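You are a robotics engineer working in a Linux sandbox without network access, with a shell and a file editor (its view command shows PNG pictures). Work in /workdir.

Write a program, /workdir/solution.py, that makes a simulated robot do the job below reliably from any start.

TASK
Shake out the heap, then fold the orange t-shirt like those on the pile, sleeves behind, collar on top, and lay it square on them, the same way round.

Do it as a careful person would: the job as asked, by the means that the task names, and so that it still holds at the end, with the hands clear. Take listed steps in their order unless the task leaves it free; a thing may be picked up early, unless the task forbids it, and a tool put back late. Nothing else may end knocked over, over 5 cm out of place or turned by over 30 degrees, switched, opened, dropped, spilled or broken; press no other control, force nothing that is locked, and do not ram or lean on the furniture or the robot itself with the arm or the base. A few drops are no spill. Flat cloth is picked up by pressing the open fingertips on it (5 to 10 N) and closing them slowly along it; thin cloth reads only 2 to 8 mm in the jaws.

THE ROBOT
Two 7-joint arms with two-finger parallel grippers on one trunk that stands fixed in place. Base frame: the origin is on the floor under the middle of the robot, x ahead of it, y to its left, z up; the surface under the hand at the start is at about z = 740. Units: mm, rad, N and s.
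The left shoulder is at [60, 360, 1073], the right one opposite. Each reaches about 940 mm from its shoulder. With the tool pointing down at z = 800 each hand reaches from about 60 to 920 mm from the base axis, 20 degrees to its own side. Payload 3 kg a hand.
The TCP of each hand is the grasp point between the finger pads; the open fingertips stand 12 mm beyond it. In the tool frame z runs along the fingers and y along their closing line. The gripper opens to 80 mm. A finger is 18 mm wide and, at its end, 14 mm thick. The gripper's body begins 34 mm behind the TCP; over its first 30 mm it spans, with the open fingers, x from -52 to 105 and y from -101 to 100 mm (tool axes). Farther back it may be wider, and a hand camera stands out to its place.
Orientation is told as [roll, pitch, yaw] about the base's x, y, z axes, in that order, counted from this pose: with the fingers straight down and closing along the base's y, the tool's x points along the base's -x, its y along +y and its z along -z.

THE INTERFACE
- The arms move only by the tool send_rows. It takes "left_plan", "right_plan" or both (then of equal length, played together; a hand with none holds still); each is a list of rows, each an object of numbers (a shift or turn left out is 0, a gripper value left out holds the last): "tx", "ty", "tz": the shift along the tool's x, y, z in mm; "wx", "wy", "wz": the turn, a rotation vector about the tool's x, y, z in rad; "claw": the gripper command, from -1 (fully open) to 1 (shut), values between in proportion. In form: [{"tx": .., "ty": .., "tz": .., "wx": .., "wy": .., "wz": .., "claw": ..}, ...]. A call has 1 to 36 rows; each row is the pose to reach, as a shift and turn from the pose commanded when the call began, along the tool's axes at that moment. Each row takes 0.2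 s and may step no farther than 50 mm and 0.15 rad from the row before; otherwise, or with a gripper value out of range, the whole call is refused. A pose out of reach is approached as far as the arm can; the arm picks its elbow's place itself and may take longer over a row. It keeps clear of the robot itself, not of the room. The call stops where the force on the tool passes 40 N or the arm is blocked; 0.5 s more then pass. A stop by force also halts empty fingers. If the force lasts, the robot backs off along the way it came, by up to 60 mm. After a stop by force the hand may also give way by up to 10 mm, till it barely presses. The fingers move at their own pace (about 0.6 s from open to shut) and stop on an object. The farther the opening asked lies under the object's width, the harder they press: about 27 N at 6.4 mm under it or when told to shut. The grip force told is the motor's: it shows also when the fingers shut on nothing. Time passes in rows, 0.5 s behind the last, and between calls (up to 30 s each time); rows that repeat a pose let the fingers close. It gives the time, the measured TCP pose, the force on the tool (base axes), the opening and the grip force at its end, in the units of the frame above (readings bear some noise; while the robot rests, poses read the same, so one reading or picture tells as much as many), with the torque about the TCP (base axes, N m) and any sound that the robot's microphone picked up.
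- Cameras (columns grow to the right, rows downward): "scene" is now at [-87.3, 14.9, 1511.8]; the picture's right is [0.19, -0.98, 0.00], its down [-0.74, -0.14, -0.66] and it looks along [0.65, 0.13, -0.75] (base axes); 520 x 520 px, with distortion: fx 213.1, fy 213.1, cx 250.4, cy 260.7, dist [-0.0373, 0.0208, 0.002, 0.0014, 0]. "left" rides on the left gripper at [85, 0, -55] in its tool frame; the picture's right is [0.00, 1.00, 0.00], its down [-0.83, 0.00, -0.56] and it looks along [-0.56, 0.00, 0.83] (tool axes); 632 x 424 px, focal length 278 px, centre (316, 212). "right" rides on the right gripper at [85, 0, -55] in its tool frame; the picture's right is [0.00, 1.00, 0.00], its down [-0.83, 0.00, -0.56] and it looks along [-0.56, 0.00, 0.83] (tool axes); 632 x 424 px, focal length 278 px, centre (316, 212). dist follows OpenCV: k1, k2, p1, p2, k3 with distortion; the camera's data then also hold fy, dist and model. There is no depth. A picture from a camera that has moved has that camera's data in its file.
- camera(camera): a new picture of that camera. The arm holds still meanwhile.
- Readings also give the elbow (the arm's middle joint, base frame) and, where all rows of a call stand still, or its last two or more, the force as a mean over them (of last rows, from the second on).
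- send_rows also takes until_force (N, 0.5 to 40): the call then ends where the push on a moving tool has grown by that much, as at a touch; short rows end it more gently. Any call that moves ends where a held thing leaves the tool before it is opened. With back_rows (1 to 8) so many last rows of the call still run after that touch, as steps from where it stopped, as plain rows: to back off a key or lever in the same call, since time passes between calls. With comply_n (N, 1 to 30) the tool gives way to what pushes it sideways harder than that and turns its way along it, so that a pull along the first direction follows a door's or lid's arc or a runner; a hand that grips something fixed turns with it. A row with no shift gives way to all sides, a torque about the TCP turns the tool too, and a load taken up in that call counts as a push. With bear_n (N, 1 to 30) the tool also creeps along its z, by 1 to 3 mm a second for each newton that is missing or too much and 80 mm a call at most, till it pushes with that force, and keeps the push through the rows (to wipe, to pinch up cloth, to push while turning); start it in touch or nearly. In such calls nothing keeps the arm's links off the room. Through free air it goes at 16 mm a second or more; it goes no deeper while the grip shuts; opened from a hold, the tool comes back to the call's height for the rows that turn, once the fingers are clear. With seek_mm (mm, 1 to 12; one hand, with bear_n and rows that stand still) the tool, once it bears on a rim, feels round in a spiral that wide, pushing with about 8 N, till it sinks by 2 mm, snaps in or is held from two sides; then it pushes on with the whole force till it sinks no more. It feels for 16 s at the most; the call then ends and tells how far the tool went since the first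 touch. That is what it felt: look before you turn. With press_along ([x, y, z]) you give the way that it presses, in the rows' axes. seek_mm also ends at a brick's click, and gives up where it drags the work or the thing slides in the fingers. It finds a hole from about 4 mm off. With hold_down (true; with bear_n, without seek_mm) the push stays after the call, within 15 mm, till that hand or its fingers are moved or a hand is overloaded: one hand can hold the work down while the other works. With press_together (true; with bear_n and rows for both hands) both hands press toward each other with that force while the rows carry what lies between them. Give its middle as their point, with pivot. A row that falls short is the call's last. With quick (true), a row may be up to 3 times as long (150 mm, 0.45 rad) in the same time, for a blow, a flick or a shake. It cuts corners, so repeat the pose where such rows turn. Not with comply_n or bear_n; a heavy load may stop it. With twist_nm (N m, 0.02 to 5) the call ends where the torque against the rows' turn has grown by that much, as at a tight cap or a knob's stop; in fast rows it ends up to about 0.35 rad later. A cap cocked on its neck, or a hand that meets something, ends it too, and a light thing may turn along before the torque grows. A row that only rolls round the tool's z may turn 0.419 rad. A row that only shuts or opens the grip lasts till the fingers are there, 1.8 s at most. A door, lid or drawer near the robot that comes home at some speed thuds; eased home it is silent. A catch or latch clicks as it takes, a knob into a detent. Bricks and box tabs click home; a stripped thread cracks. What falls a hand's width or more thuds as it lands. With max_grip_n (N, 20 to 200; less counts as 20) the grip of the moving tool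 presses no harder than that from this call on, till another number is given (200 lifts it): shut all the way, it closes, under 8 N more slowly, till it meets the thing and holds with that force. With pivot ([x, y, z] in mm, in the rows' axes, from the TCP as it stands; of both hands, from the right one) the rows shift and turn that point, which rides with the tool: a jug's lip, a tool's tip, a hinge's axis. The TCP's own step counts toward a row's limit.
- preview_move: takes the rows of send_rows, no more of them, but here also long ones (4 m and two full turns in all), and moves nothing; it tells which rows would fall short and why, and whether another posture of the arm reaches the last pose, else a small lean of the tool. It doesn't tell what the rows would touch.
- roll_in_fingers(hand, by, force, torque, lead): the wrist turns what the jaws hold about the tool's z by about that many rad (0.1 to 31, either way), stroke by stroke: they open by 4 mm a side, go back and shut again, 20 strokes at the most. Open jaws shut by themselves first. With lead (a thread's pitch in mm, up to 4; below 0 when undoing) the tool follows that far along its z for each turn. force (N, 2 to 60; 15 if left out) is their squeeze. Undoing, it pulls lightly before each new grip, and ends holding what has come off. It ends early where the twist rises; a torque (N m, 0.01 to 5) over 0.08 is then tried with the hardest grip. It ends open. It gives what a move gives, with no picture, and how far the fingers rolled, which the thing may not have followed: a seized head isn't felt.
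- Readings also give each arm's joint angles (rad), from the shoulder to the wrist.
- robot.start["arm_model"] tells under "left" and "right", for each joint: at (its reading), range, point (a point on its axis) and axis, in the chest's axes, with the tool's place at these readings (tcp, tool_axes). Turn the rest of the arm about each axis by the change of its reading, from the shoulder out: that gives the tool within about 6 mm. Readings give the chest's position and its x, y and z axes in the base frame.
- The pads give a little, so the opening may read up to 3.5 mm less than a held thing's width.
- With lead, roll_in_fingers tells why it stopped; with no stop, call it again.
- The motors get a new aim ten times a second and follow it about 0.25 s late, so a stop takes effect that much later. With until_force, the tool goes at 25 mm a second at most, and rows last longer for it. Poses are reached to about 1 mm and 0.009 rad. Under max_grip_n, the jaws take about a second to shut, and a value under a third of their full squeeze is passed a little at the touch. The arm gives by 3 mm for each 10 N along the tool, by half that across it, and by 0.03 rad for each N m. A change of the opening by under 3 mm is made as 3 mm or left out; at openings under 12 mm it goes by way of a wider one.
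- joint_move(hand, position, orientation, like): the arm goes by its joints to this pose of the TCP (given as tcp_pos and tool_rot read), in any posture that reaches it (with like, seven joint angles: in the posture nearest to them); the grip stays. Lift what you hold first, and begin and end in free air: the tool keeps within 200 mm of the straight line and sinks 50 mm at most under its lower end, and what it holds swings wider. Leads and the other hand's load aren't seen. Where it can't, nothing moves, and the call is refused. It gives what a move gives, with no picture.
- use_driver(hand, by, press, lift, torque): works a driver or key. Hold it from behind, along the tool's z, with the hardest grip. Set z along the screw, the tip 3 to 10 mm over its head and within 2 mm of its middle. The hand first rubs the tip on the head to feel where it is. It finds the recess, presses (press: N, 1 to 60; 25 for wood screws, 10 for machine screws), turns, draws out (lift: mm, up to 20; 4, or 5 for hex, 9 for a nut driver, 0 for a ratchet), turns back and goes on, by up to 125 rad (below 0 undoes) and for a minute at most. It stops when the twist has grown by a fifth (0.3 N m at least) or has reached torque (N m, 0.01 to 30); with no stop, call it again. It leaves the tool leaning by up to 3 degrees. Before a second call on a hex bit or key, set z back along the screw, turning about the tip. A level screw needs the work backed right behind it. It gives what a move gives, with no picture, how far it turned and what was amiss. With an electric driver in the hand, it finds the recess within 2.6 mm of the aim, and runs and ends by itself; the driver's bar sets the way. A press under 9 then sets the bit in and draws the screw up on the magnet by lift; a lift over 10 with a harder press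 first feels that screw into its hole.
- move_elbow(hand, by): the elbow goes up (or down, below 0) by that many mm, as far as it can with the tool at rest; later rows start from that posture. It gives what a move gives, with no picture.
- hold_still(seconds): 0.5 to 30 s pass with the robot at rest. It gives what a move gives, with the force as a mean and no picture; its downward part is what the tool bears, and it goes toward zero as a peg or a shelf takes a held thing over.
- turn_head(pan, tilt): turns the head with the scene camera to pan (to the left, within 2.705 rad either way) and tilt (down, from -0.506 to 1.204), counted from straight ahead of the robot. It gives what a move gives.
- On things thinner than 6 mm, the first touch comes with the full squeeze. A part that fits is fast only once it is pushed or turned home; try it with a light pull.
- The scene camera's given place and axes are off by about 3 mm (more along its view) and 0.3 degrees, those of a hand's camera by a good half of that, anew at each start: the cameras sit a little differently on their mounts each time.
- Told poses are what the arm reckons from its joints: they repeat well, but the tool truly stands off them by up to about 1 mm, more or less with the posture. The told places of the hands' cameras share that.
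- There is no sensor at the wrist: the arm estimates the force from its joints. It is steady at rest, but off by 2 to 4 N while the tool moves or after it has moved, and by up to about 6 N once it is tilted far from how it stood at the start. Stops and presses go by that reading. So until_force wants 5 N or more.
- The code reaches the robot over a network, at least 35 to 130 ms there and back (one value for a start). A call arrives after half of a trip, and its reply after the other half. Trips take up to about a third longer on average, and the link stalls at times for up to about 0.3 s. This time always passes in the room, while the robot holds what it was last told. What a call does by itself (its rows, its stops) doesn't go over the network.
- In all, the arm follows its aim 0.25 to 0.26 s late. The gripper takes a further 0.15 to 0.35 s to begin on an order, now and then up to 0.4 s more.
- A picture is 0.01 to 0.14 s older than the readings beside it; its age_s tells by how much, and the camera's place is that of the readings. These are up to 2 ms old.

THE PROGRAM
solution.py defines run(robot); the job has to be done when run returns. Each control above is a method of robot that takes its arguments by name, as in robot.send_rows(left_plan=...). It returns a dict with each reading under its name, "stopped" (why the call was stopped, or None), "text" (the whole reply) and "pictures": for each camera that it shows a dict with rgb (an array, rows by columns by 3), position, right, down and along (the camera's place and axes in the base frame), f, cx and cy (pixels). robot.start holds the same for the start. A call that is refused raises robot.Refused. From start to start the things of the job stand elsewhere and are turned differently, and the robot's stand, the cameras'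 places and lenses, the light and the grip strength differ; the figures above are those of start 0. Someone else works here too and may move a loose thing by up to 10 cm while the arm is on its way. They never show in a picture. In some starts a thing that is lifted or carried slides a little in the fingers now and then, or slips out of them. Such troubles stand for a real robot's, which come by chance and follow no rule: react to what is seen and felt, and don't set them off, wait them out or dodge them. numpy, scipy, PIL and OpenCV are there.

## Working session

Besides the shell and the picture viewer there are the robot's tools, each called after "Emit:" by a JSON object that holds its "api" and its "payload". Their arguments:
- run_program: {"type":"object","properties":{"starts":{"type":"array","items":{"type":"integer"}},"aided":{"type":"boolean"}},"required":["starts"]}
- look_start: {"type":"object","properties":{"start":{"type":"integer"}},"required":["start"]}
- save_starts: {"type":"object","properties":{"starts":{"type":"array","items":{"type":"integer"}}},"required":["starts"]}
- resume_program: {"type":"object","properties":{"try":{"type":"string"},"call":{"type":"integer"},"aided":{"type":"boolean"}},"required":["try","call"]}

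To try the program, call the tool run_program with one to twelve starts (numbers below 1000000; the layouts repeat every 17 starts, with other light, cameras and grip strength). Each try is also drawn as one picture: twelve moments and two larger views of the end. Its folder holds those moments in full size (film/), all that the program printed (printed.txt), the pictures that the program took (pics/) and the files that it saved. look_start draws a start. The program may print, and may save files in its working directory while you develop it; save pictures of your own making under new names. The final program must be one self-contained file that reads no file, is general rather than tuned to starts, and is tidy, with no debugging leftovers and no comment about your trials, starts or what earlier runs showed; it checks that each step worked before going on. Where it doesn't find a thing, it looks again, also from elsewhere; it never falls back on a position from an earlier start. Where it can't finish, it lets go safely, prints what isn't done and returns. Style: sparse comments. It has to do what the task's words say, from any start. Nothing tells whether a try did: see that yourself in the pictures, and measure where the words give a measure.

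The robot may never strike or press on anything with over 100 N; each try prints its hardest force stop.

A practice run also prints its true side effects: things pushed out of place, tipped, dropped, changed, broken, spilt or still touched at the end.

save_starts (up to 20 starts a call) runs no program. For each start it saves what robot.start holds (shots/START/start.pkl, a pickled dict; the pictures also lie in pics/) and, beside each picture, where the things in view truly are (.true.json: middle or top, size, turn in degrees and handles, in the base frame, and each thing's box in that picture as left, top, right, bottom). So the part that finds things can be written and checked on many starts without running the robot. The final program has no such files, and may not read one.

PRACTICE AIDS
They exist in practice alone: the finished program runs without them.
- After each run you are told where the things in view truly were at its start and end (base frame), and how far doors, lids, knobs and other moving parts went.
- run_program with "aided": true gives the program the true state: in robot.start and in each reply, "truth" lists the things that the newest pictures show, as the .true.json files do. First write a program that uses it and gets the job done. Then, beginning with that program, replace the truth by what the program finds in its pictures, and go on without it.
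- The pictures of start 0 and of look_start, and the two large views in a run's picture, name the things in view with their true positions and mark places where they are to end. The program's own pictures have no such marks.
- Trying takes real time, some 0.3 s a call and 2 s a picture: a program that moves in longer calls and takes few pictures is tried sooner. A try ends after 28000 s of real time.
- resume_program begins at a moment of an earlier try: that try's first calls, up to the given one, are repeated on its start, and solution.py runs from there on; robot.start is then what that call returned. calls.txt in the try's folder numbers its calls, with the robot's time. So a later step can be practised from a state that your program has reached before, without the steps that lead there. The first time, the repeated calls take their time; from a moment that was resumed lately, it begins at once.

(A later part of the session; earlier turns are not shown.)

View /workdir/v/scenes0.png

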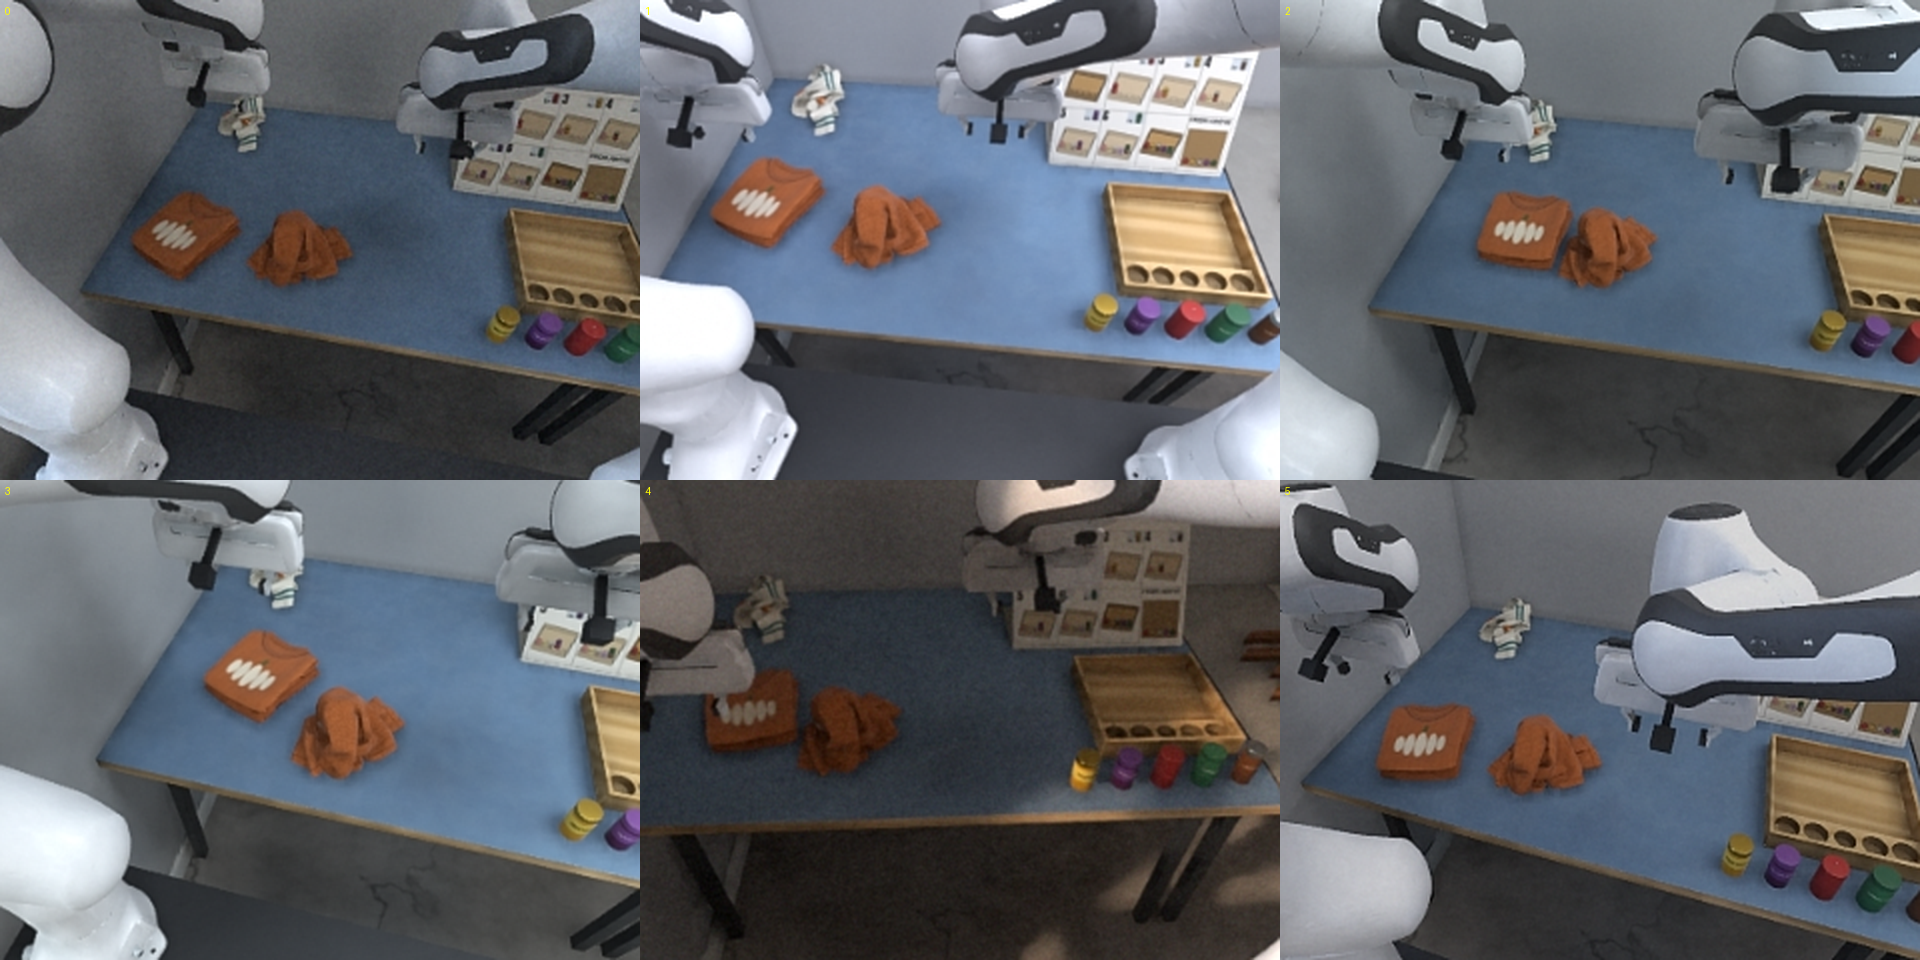

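View /workdir/v/scenes1.png

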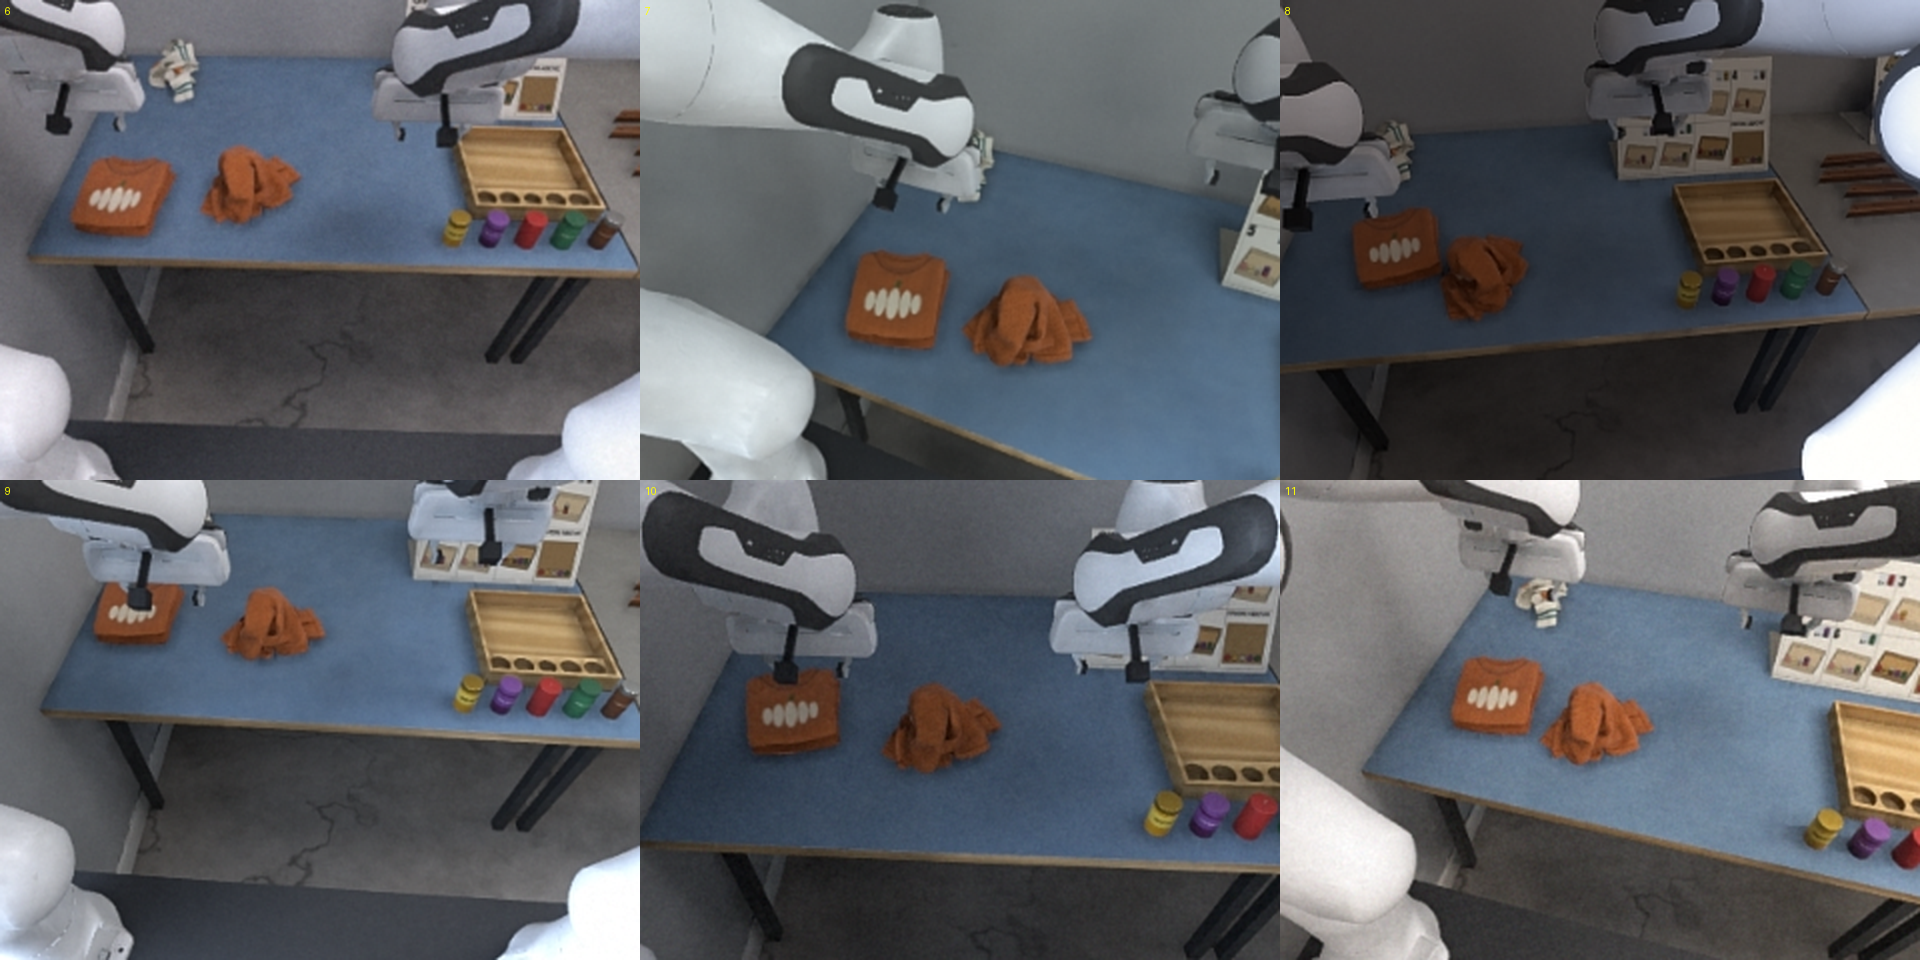

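View /workdir/v/scenes2.png

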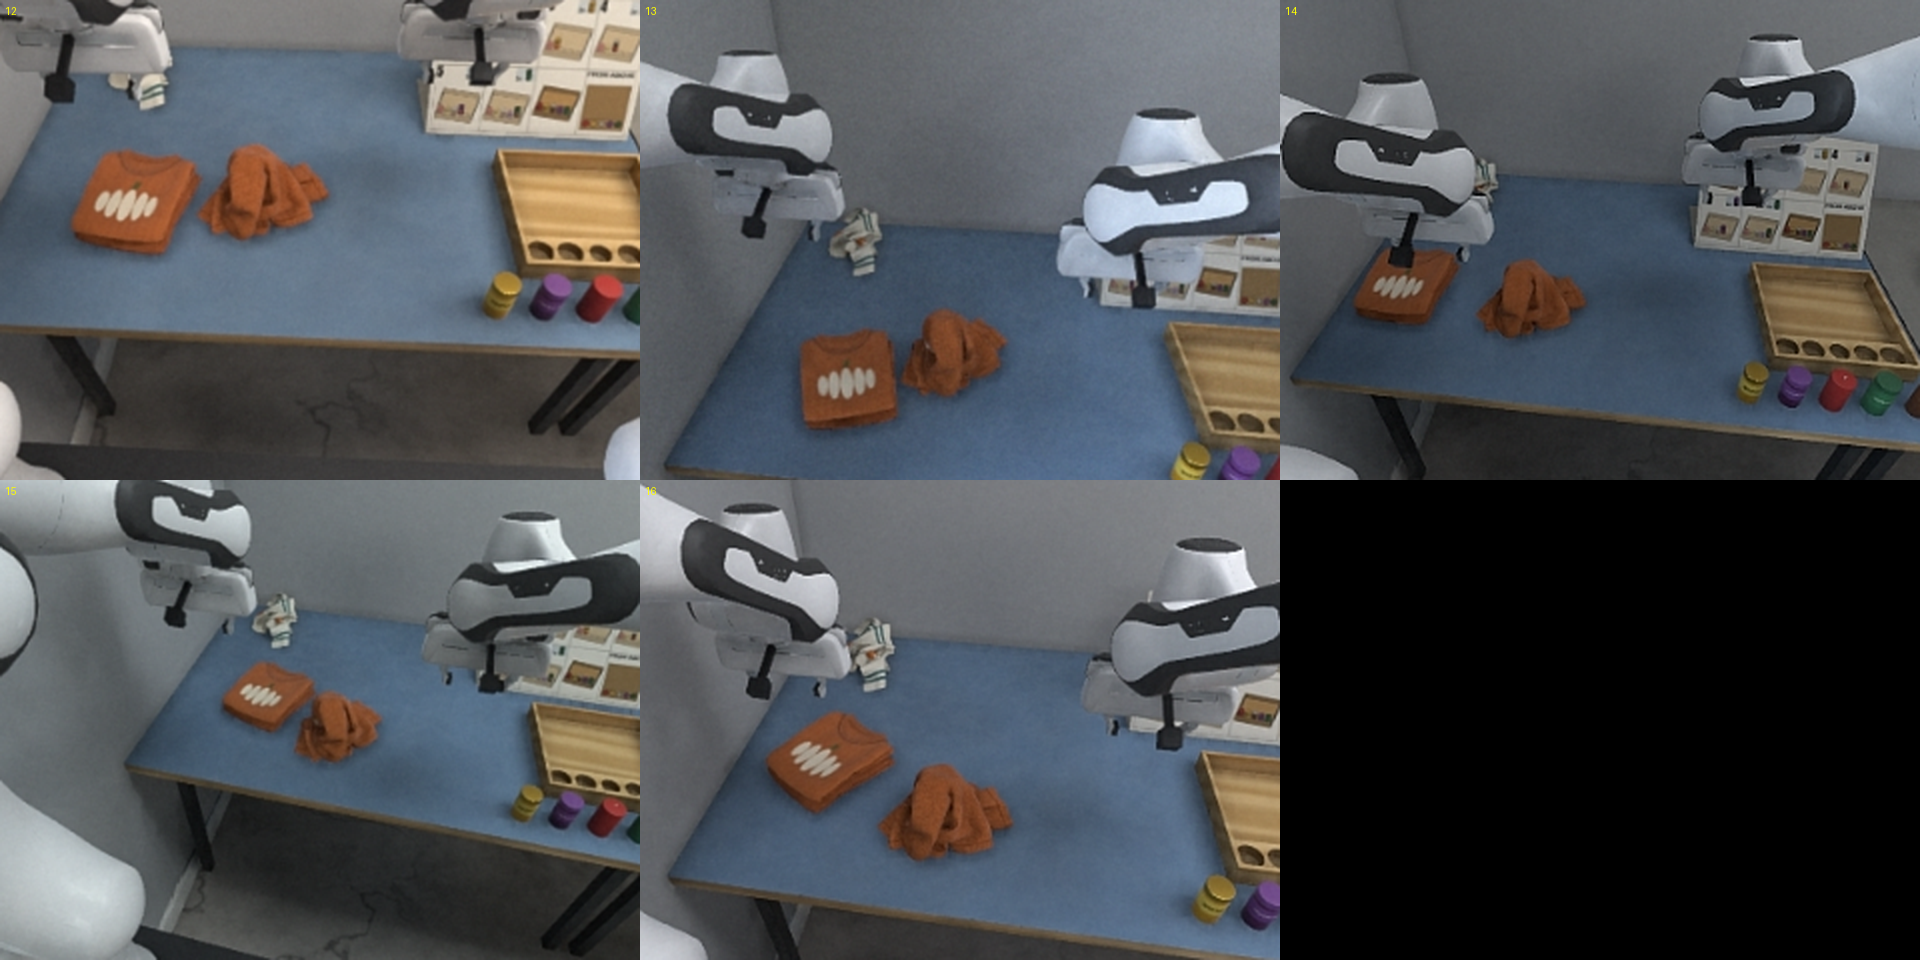

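```bash
cd /workdir; mkdir -p dev; cat > dev/base.py <<'EOF'
import math
import time

import cv2
import numpy as np
from scipy import ndimage, optimize
from scipy.spatial.transform import Rotation as Rot

HANDS = ("left", "right")
DOWN = np.diag([-1.0, 1.0, -1.0])
OPEN, SHUT = -1.0, 1.0


def orient(yaw=0.0, pitch=0.0, roll=0.0):
    return Rot.from_euler("xyz", [roll, pitch, yaw]).as_matrix() @ DOWN


def claw(width):
    return float(np.clip(1 - width / 40.0, -1, 1))


class Arms:
    def __init__(self, robot):
        self.robot = robot
        self.last = dict(robot.start)

    def note(self, reply):
        self.last.update(reply)
        return reply

    def pos(self, h):
        return np.array(self.last[h + "_tcp_pos"], float)

    def rot(self, h):
        r, p, y = self.last[h + "_tool_rot"]
        return orient(y, p, r)

    def rows(self, h, poses):
        p0, r0 = self.pos(h), self.rot(h)
        out = []
        for p, r, c in poses:
            t = r0.T @ (np.asarray(p, float) - p0)
            w = Rot.from_matrix(r0.T @ r).as_rotvec()
            row = dict(zip(("tx", "ty", "tz", "wx", "wy", "wz"), map(float, (*t, *w))))
            if c is not None:
                row["claw"] = float(c)
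            out.append(row)
        return out

    def play(self, tracks, **kw):
        n = len(next(iter(tracks.values())))
        for i in range(0, n, 36):
            plans = {h + "_plan": self.rows(h, t[i:i + 36]) for h, t in tracks.items()}
            reply = self.note(self.robot.send_rows(**plans, **kw))
            if reply["stopped"]:
                print("stopped:", reply["stopped"])
                break
        return reply

    def path(self, ways, step=44.0, turn=0.13):
        """ways: hand -> list of (position, rotation, claw); None keeps the last."""
        cur = {h: (self.pos(h), self.rot(h)) for h in ways}
        tracks = {h: [] for h in ways}
        for k in range(len(next(iter(ways.values())))):
            goal, n = {}, 1
            for h, w in ways.items():
                p, r, c = (tuple(w[k]) + (None, None))[:3]
                p = cur[h][0] if p is None else np.asarray(p, float)
                r = cur[h][1] if r is None else r
                v = Rot.from_matrix(cur[h][1].T @ r).as_rotvec()
                goal[h] = p, r, c, v
                n = max(n, math.ceil(np.linalg.norm(p - cur[h][0]) / step), math.ceil(np.linalg.norm(v) / turn))
            for h, (p, r, c, v) in goal.items():
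                p0, r0 = cur[h]
                for i in range(1, n + 1):
                    s = i / n
                    tracks[h].append((p0 + s * (p - p0), r0 @ Rot.from_rotvec(s * v).as_matrix(), c))
                cur[h] = p, r
        return tracks

    def go(self, ways, step=44.0, turn=0.13, **kw):
        return self.play(self.path(ways, step, turn), **kw)

    def look(self, cam):
        return self.note(self.robot.camera(camera=cam))["pictures"][cam]
EOF
cat > dev/e1.py <<'EOF'

def run(robot):
    a = Arms(robot)
    t0=time.time()
    def rep(s,r): print(s, round(time.time()-t0,1), r['text'], list(r.keys()), list(r.get('pictures',{}).keys()), flush=True)
    r=a.go({'left':[([534,200,1100],orient(0,0.6))],'right':[([500,-300,1100],orient())]}); rep('go',r)
    r=robot.camera(camera='left'); rep('cam',r)
    r=a.go({'left':[([534,140,950],orient(0,0.6))]}); a.look('left')
    r=a.go({'left':[([534,414,900],orient(0,0.6))]}); a.look('left')
    r=a.go({'left':[([534,140,950],orient(0,0))],'right':[([534,-150,880],orient(1.2,-0.3))]}); rep('go',r); a.look('right')
    r=a.go({'left':[([520,150,815],orient(0,0))]}); rep('go',r); a.look('left')
    r=a.go({'left':[(None,None,SHUT)]}); rep('go',r)
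    r=a.go({'left':[([520,150,1300],None)]}); rep('go',r); a.look('scene'); a.look('right');a.look('left')
EOF
cat dev/base.py dev/e1.py > solution.py
```

```text
(no output)
```

Emit:
{"api": "run_program", "payload": {"starts": [0], "aided": true}}

```text
start 0: the program ran to its end; ended at 19 s after 15 calls; force stops 0; side effects: tee is still touched; picture: runs/003_start0/film.png
truly, at the start (base frame, mm): orange t-shirt middle [534.0, 140.0, 772.0], its own corners (two of the hem, then the upper outer ends) [[456.0, 155.0, 741.0], [528.0, 145.0, 741.0], [558.0, 33.0, 741.0], [499.0, 228.0, 741.0]], the middle of its top edge [610.0, 98.0, 745.0], 21% lying open; folded orange t-shirt middle [546.0, 414.0, 771.0], turned -113.0 degrees; folded orange t-shirt middle [541.0, 412.0, 750.0], turned -116.0 degrees; honey jar middle [411.0, -295.0, 777.0], turned 0.0 degrees; jam jar middle [411.0, -371.0, 777.0], turned 0.0 degrees; gift crate middle [610.0, -485.0, 763.0], turned -90.0 degrees
truly, at the end (base frame, mm): orange t-shirt middle [513.0, 158.0, 1180.0], its own corners (two of the hem, then the upper outer ends) [[460.0, 128.0, 1146.0], [492.0, 126.0, 1151.0], [563.0, 206.0, 1027.0], [435.0, 153.0, 1068.0]], the middle of its top edge [537.0, 134.0, 1070.0], 13% lying open; honey jar middle [411.0, -295.0, 777.0], turned 0.0 degrees; jam jar middle [411.0, -371.0, 777.0], turned 0.0 degrees; pillar candle middle [411.0, -447.0, 781.0], turned 0.0 degrees; gift crate middle [610.0, -485.0, 763.0], turned -90.0 degrees; tea tin middle [411.0, -523.0, 780.0], turned 0.0 degrees
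 [0.002, 0.003, -0.002]
left_ft_force: [0.7, -3.1, 1.3]
left_mean force: [0.78, -3.15, 1.23]
left_ft_torque: [0.33, -0.02, 0.13]
left_width: 6.3
left_grip_force: 14.0
left_joint angles: [0.298, 0.361, 0.119, 2.367, -0.105, 0.422, 0.503]
left_elbow: [236.9, 294.7, 1339.9]
right_tcp_pos: [534.0, -150.0, 879.8]
right_tool_rot: [0.003, -0.302, 1.199]
right_ft_force: [1.9, 2.0, -1.1]
right_mean force: [1.91, 1.95, -1.1]
right_ft_torque: [-0.17, 0.19, 0.01]
right_width: 80.0
right_grip_force: 0.1
right_joint angles: [0.382, 0.195, 0.044, 2.436, 0.62, 0.356, -1.344]
right_elbow: [190.8, -304.0, 1367.1]
left joints allow a turn about the tool's z of: [4.712, -2.443]
chest position: [-0.1, 0.1, 1073.2]
chest axes: [[1.0, 0.0, 0.0], [0.0, 1.0, 0.0], [0.0, 0.0, 1.0]]
head pan, tilt: [0.192, 0.852] ['stopped', 'text', 'clock', 'left_tcp_pos', 'left_tool_rot', 'left_ft_force', 'left_mean force', 'left_ft_torque', 'left_width', 'left_grip_force', 'left_joint angles', 'left_elbow', 'right_tcp_pos', 'right_tool_rot', 'right_ft_force', 'right_mean force', 'right_ft_torque', 'right_width', 'right_grip_force', 'right_joint angles', 'right_elbow', "left joints allow a turn about the tool's z of", 'chest position', 'chest axes', 'head pan, tilt', 'truth', 'pictures'] []
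go 77.5 clock: 18.8
left_tcp_pos: [518.1, 150.5, 1299.3]
left_tool_rot: [0.002, -0.002, 0.002]
left_ft_force: [-0.4, -1.2, -1.2]
left_ft_torque: [-0.04, 0.04, -0.03]
left_width: 6.3
left_grip_force: 14.6
left_joint angles: [0.257, -0.141, 0.155, 1.641, 0.019, 1.639, 0.414]
left_elbow: [91.9, 338.0, 1397.0]
right_tcp_pos: [534.0, -150.0, 879.8]
right_tool_rot: [0.003, -0.302, 1.199]
right_ft_force: [2.4, 3.0, -1.5]
right_ft_torque: [-0.23, 0.25, -0.1]
right_width: 80.0
right_grip_force: 0.1
right_joint angles: [0.382, 0.195, 0.044, 2.436, 0.62, 0.354, -1.344]
right_elbow: [190.8, -304.0, 1367.1]
left joints allow a turn about the tool's z of: [4.014, -1.571]
chest position: [-0.1, 0.1, 1073.2]
chest axes: [[1.0, 0.0, 0.0], [0.0, 1.0, 0.0], [0.0, 0.0, 1.0]]
head pan, tilt: [0.192, 0.852] ['stopped', 'text', 'clock', 'left_tcp_pos', 'left_tool_rot', 'left_ft_force', 'left_ft_torque', 'left_width', 'left_grip_force', 'left_joint angles', 'left_elbow', 'right_tcp_pos', 'right_tool_rot', 'right_ft_force', 'right_ft_torque', 'right_width', 'right_grip_force', 'right_joint angles', 'right_elbow', "left joints allow a turn about the tool's z of", 'chest position', 'chest axes', 'head pan, tilt', 'truth', 'pictures'] []
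```

```bash
cd /workdir; ls -R runs/003_start0; cat runs/003_start0/calls.txt; grep -E "^(go|cam) " runs/003_start0/printed.txt; cat runs/003_start0/pics/*015*.json
```

```text
runs/003_start0:
calls.txt
film
film.png
pics
printed.txt
solution.py

runs/003_start0/film:
00_0s.png
01_0s.png
02_5s.png
03_5s.png
04_5s.png
05_16s.png
06_16s.png
07_19s.png
08_19s.png
09_19s.png
10_19s.png
11_19s.png

runs/003_start0/pics:
000_left.json
000_left.png
000_right.json
000_right.png
000_scene.json
000_scene.png
002_left.json
002_left.png
004_left.json
004_left.png
007_left.json
007_left.png
009_right.json
009_right.png
011_left.json
011_left.png
015_scene.json
015_scene.png
016_right.json
016_right.png
017_left.json
017_left.png
1 1.6 s send_rows
2 1.7 s camera
3 3.2 s send_rows
4 3.3 s camera
5 5.3 s send_rows
6 5.5 s camera
7 8.2 s send_rows
8 8.4 s camera
9 9.8 s send_rows
10 10.0 s camera
11 15.6 s send_rows
12 18.8 s send_rows
13 18.9 s camera
14 19.1 s camera
15 19.2 s camera
go 1.4 clock: 1.6
cam 2.4 taken ['stopped', 'text', 'taken', 'truth', 'pictures'] ['left']
go 9.6 clock: 8.2
go 14.9 clock: 9.8
go 55.7 clock: 15.6
go 77.5 clock: 18.8
{"position": [-87.3, 14.9, 1511.8], "right": [0.191, -0.9816, 0.0], "down": [-0.738, -0.1436, -0.6593], "along": [0.6472, 0.1259, -0.7518], "f": 213.1, "cx": 250.4, "cy": 260.7, "fy": 213.1, "dist": [-0.0373, 0.0208, 0.002, 0.0014, 0], "model": "radial", "age_s": 0.047}
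```

View /workdir/runs/003_start0/film.png

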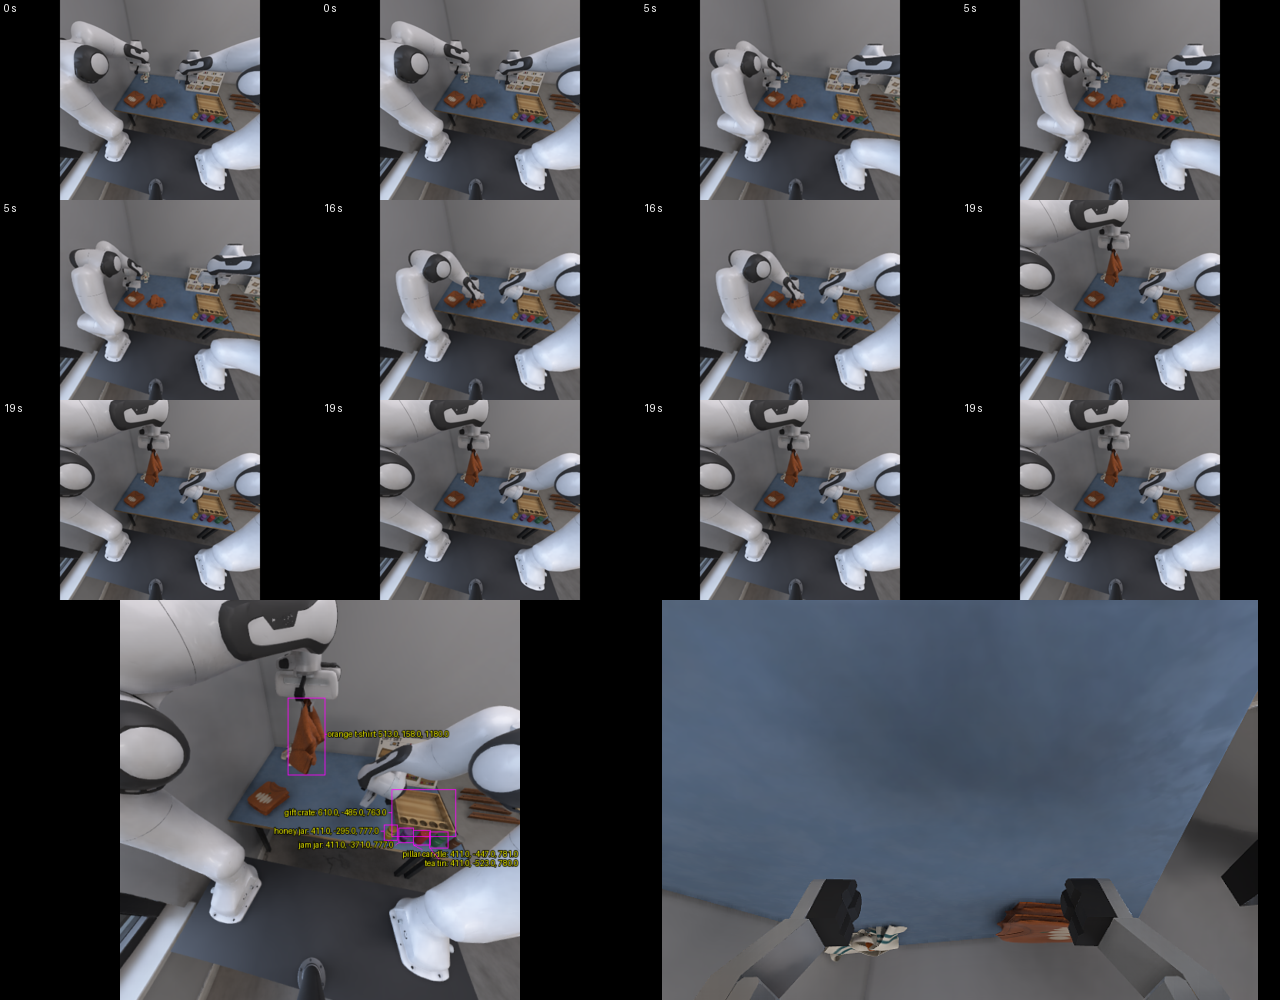

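```bash
cd /workdir; cat > dev/mont.py <<'EOF'
import sys
from PIL import Image, ImageDraw
def mont(files,out,cols=2,scale=1.0):
    ims=[Image.open(f).convert('RGB') for f in files]
    w=int(max(i.width for i in ims)*scale); h=int(max(i.height for i in ims)*scale)
    rows=(len(ims)+cols-1)//cols
    W=Image.new('RGB',(cols*w,rows*h))
    for k,(f,i) in enumerate(zip(files,ims)):
        i=i.resize((int(i.width*scale),int(i.height*scale)),Image.LANCZOS)
        ImageDraw.Draw(i).text((4,4),'/'.join(f.split('/')[-3:]).replace('pics/',''),fill='yellow')
        W.paste(i,((k%cols)*w,(k//cols)*h))
    W.save(out)
if __name__=='__main__':
    mont(sys.argv[4:],sys.argv[1],int(sys.argv[2]),float(sys.argv[3]))
EOF
python3 dev/mont.py v/m.png 2 1.4 runs/003_start0/pics/{002,004,007,017}_left.png
```

```text
(no output)
```

View /workdir/v/m.png

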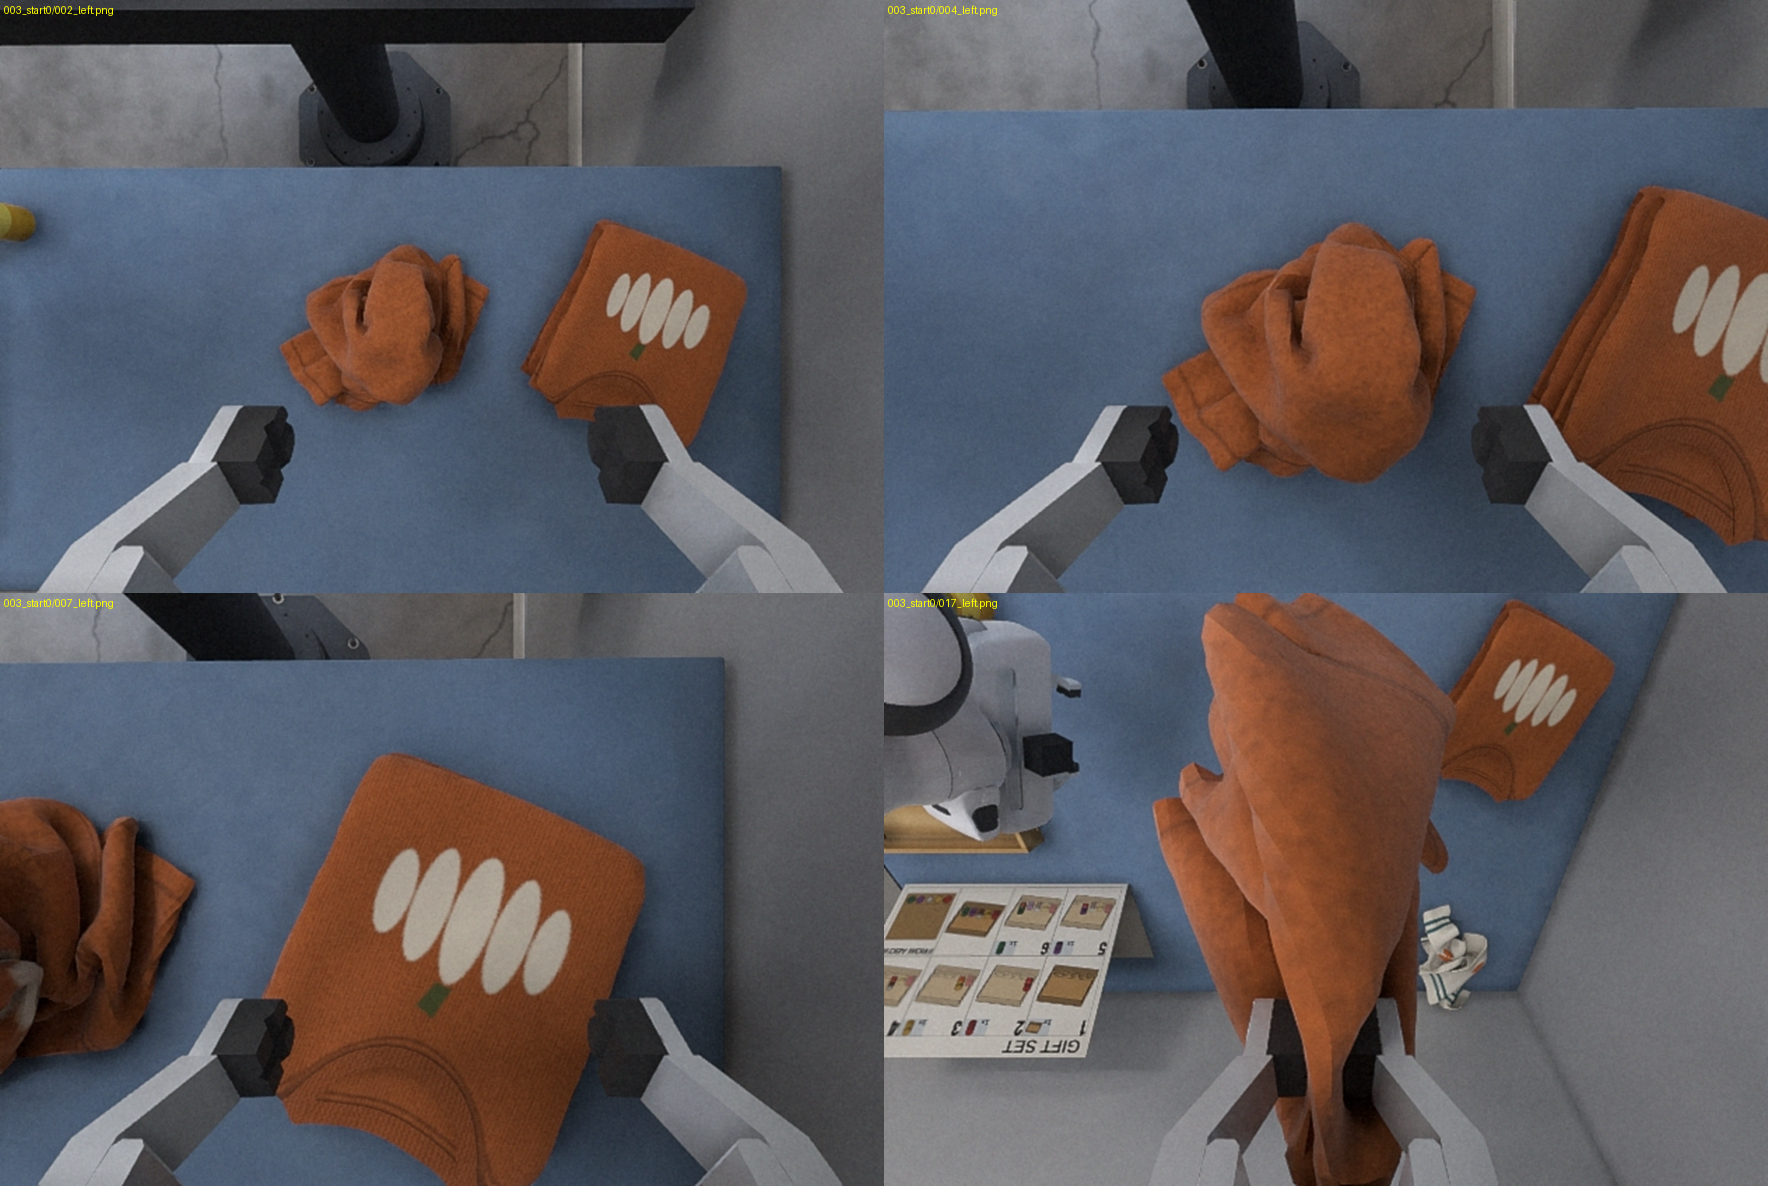

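```bash
cd /workdir; sed -n 20,75p runs/003_start0/printed.txt | cut -c1-250; which gcc cc g++ clang; pip list 2>/dev/null | head -40
```

```text
chest position: [-0.1, 0.3, 1073.2]
chest axes: [[1.0, -0.0001, 0.0], [0.0001, 1.0, -0.0002], [0.0, 0.0002, 1.0]]
head pan, tilt: [0.192, 0.852] ['stopped', 'text', 'clock', 'left_tcp_pos', 'left_tool_rot', 'left_ft_force', 'left_ft_torque', 'left_width', 'left_grip_force', 'left_joint angles', 'left_elbow', 'right_tcp_pos', 'right_tool_rot', 'right_ft_force', '
cam 2.4 taken ['stopped', 'text', 'taken', 'truth', 'pictures'] ['left']
go 9.6 clock: 8.2
left_tcp_pos: [534.4, 139.6, 949.5]
left_tool_rot: [0.003, 0.002, 0.0]
left_ft_force: [-1.9, -3.7, 0.0]
left_ft_torque: [0.49, -0.16, 0.06]
left_width: 80.0
left_grip_force: 0.1
left_joint angles: [0.281, 0.098, 0.155, 2.29, -0.026, 0.759, 0.454]
left_elbow: [164.0, 317.1, 1379.3]
right_tcp_pos: [533.9, -149.6, 879.8]
right_tool_rot: [0.002, -0.302, 1.201]
right_ft_force: [1.5, 2.0, -1.1]
right_ft_torque: [-0.12, 0.14, -0.08]
right_width: 80.0
right_grip_force: 0.2
right_joint angles: [0.384, 0.195, 0.044, 2.438, 0.618, 0.354, -1.342]
right_elbow: [190.1, -303.0, 1367.1]
left joints allow a turn about the tool's z of: [4.014, -1.571]
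right joints allow a turn about the tool's z of: [3.491, -3.491]
chest position: [-0.1, 0.1, 1073.2]
chest axes: [[1.0, 0.0, 0.0], [0.0, 1.0, 0.0], [0.0, 0.0, 1.0]]
head pan, tilt: [0.192, 0.852] ['stopped', 'text', 'clock', 'left_tcp_pos', 'left_tool_rot', 'left_ft_force', 'left_ft_torque', 'left_width', 'left_grip_force', 'left_joint angles', 'left_elbow', 'right_tcp_pos', 'right_tool_rot', 'right_ft_force', '
go 14.9 clock: 9.8
left_tcp_pos: [520.5, 149.8, 814.8]
left_tool_rot: [0.002, 0.003, -0.002]
left_ft_force: [0.6, -3.1, 1.6]
left_ft_torque: [0.35, -0.03, 0.12]
left_width: 80.0
left_grip_force: 0.0
left_joint angles: [0.297, 0.363, 0.119, 2.365, -0.103, 0.422, 0.501]
left_elbow: [237.2, 295.1, 1339.1]
right_tcp_pos: [533.8, -150.0, 879.9]
right_tool_rot: [0.003, -0.302, 1.199]
right_ft_force: [1.8, 1.9, -1.0]
right_ft_torque: [-0.16, 0.18, 0.01]
right_width: 80.0
right_grip_force: 0.0
right_joint angles: [0.382, 0.195, 0.044, 2.436, 0.62, 0.354, -1.342]
right_elbow: [190.8, -304.0, 1367.1]
left joints allow a turn about the tool's z of: [4.712, -2.443]
chest position: [-0.3, 0.1, 1073.2]
chest axes: [[1.0, 0.0, 0.0002], [0.0, 1.0, 0.0], [-0.0002, 0.0, 1.0]]
head pan, tilt: [0.192, 0.852] ['stopped', 'text', 'clock', 'left_tcp_pos', 'left_tool_rot', 'left_ft_force', 'left_ft_torque', 'left_width', 'left_grip_force', 'left_joint angles', 'left_elbow', 'right_tcp_pos', 'right_tool_rot', 'right_ft_force', '
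go 55.7 clock: 15.6
left_tcp_pos: [520.4, 149.9, 814.8]
left_tool_rot: [0.002, 0.003, -0.002]
left_ft_force: [0.7, -3.1, 1.3]
left_mean force: [0.78, -3.15, 1.23]
left_ft_torque: [0.33, -0.02, 0.13]
left_width: 6.3
left_grip_force: 14.0
left_joint angles: [0.298, 0.361, 0.119, 2.367, -0.105, 0.422, 0.503]which: no gcc in (/usr/local/sbin:/usr/local/bin:/usr/sbin:/usr/bin:/sbin:/bin)
which: no cc in (/usr/local/sbin:/usr/local/bin:/usr/sbin:/usr/bin:/sbin:/bin)
which: no g++ in (/usr/local/sbin:/usr/local/bin:/usr/sbin:/usr/bin:/sbin:/bin)
which: no clang in (/usr/local/sbin:/usr/local/bin:/usr/sbin:/usr/bin:/sbin:/bin)
```

```bash
cd /workdir; cat > dev/dbg.py <<'EOF'

T0 = time.time()
def shirt_truth(r):
    tr = r.get('truth')
    if isinstance(tr, dict): tr = tr.get('things')
    for t in tr or []:
        if t['name'] == 'orange t-shirt': return t
def rep(a, s):
    r = a.last
    print(f"[{s}] real {time.time()-T0:.0f} clock {r['clock']}", *(f"{h[0]}: {r[h+'_tcp_pos']} w{r[h+'_width']} g{r[h+'_grip_force']} F{r[h+'_ft_force']}" for h in HANDS), flush=True)
def see(a, cam):
    p = a.look(cam); t = shirt_truth(a.last)
    if t: print('   truth', cam, t['own_corners'], 'neck', t['neck'], 'open', t['lies_open'], 'top', t['top_z'])
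    return p
EOF
cat > dev/e2.py <<'EOF'

def run(robot):
    a = Arms(robot)
    t = shirt_truth(robot.start)
    c = np.array(t['centre']); pr = np.array(t['own_corners'][2]); pl = np.array(t['own_corners'][3])
    RL, RR = orient(-math.pi/2), orient(math.pi/2)
    pr[2]=pl[2]=0
    u=(pl-pr)/np.linalg.norm(pl-pr); n=np.array([u[1],-u[0],0])
    pr=pr+n*12+u*5; pl=pl+u*5
    Z=lambda p,z:np.array([p[0],p[1],z])
    w=claw(45)
    a.go({'left':[(Z(pl,900),RL,w),(Z(pl,760),)],'right':[(Z(pr,900),RR,w),(Z(pr,760),)]}); rep(a,'down')
    see(a,'left'); see(a,'right')
    r=a.play({h:[(a.pos(h),a.rot(h),w)]*4 for h in HANDS},bear_n=7); rep(a,'bear'); print(r['text'][:400])
    r=a.play({h:[(a.pos(h),a.rot(h),c_) for c_ in list(np.linspace(w,1,7))+[1,1]] for h in HANDS},bear_n=7); rep(a,'shut')
    see(a,'left'); see(a,'right')
    a.go({'left':[(Z(pl,850),),([560,300,1250],)],'right':[(Z(pr,850),),([560,-60,1250],)]}); rep(a,'lift')
    see(a,'scene')
    a.go({'left':[([560,330,1250],)],'right':[([560,-90,1250],)]}); rep(a,'stretch')
    see(a,'scene'); see(a,'left')
EOF
cat dev/base.py dev/dbg.py dev/e2.py > solution.py
```

```text
(no output)
```

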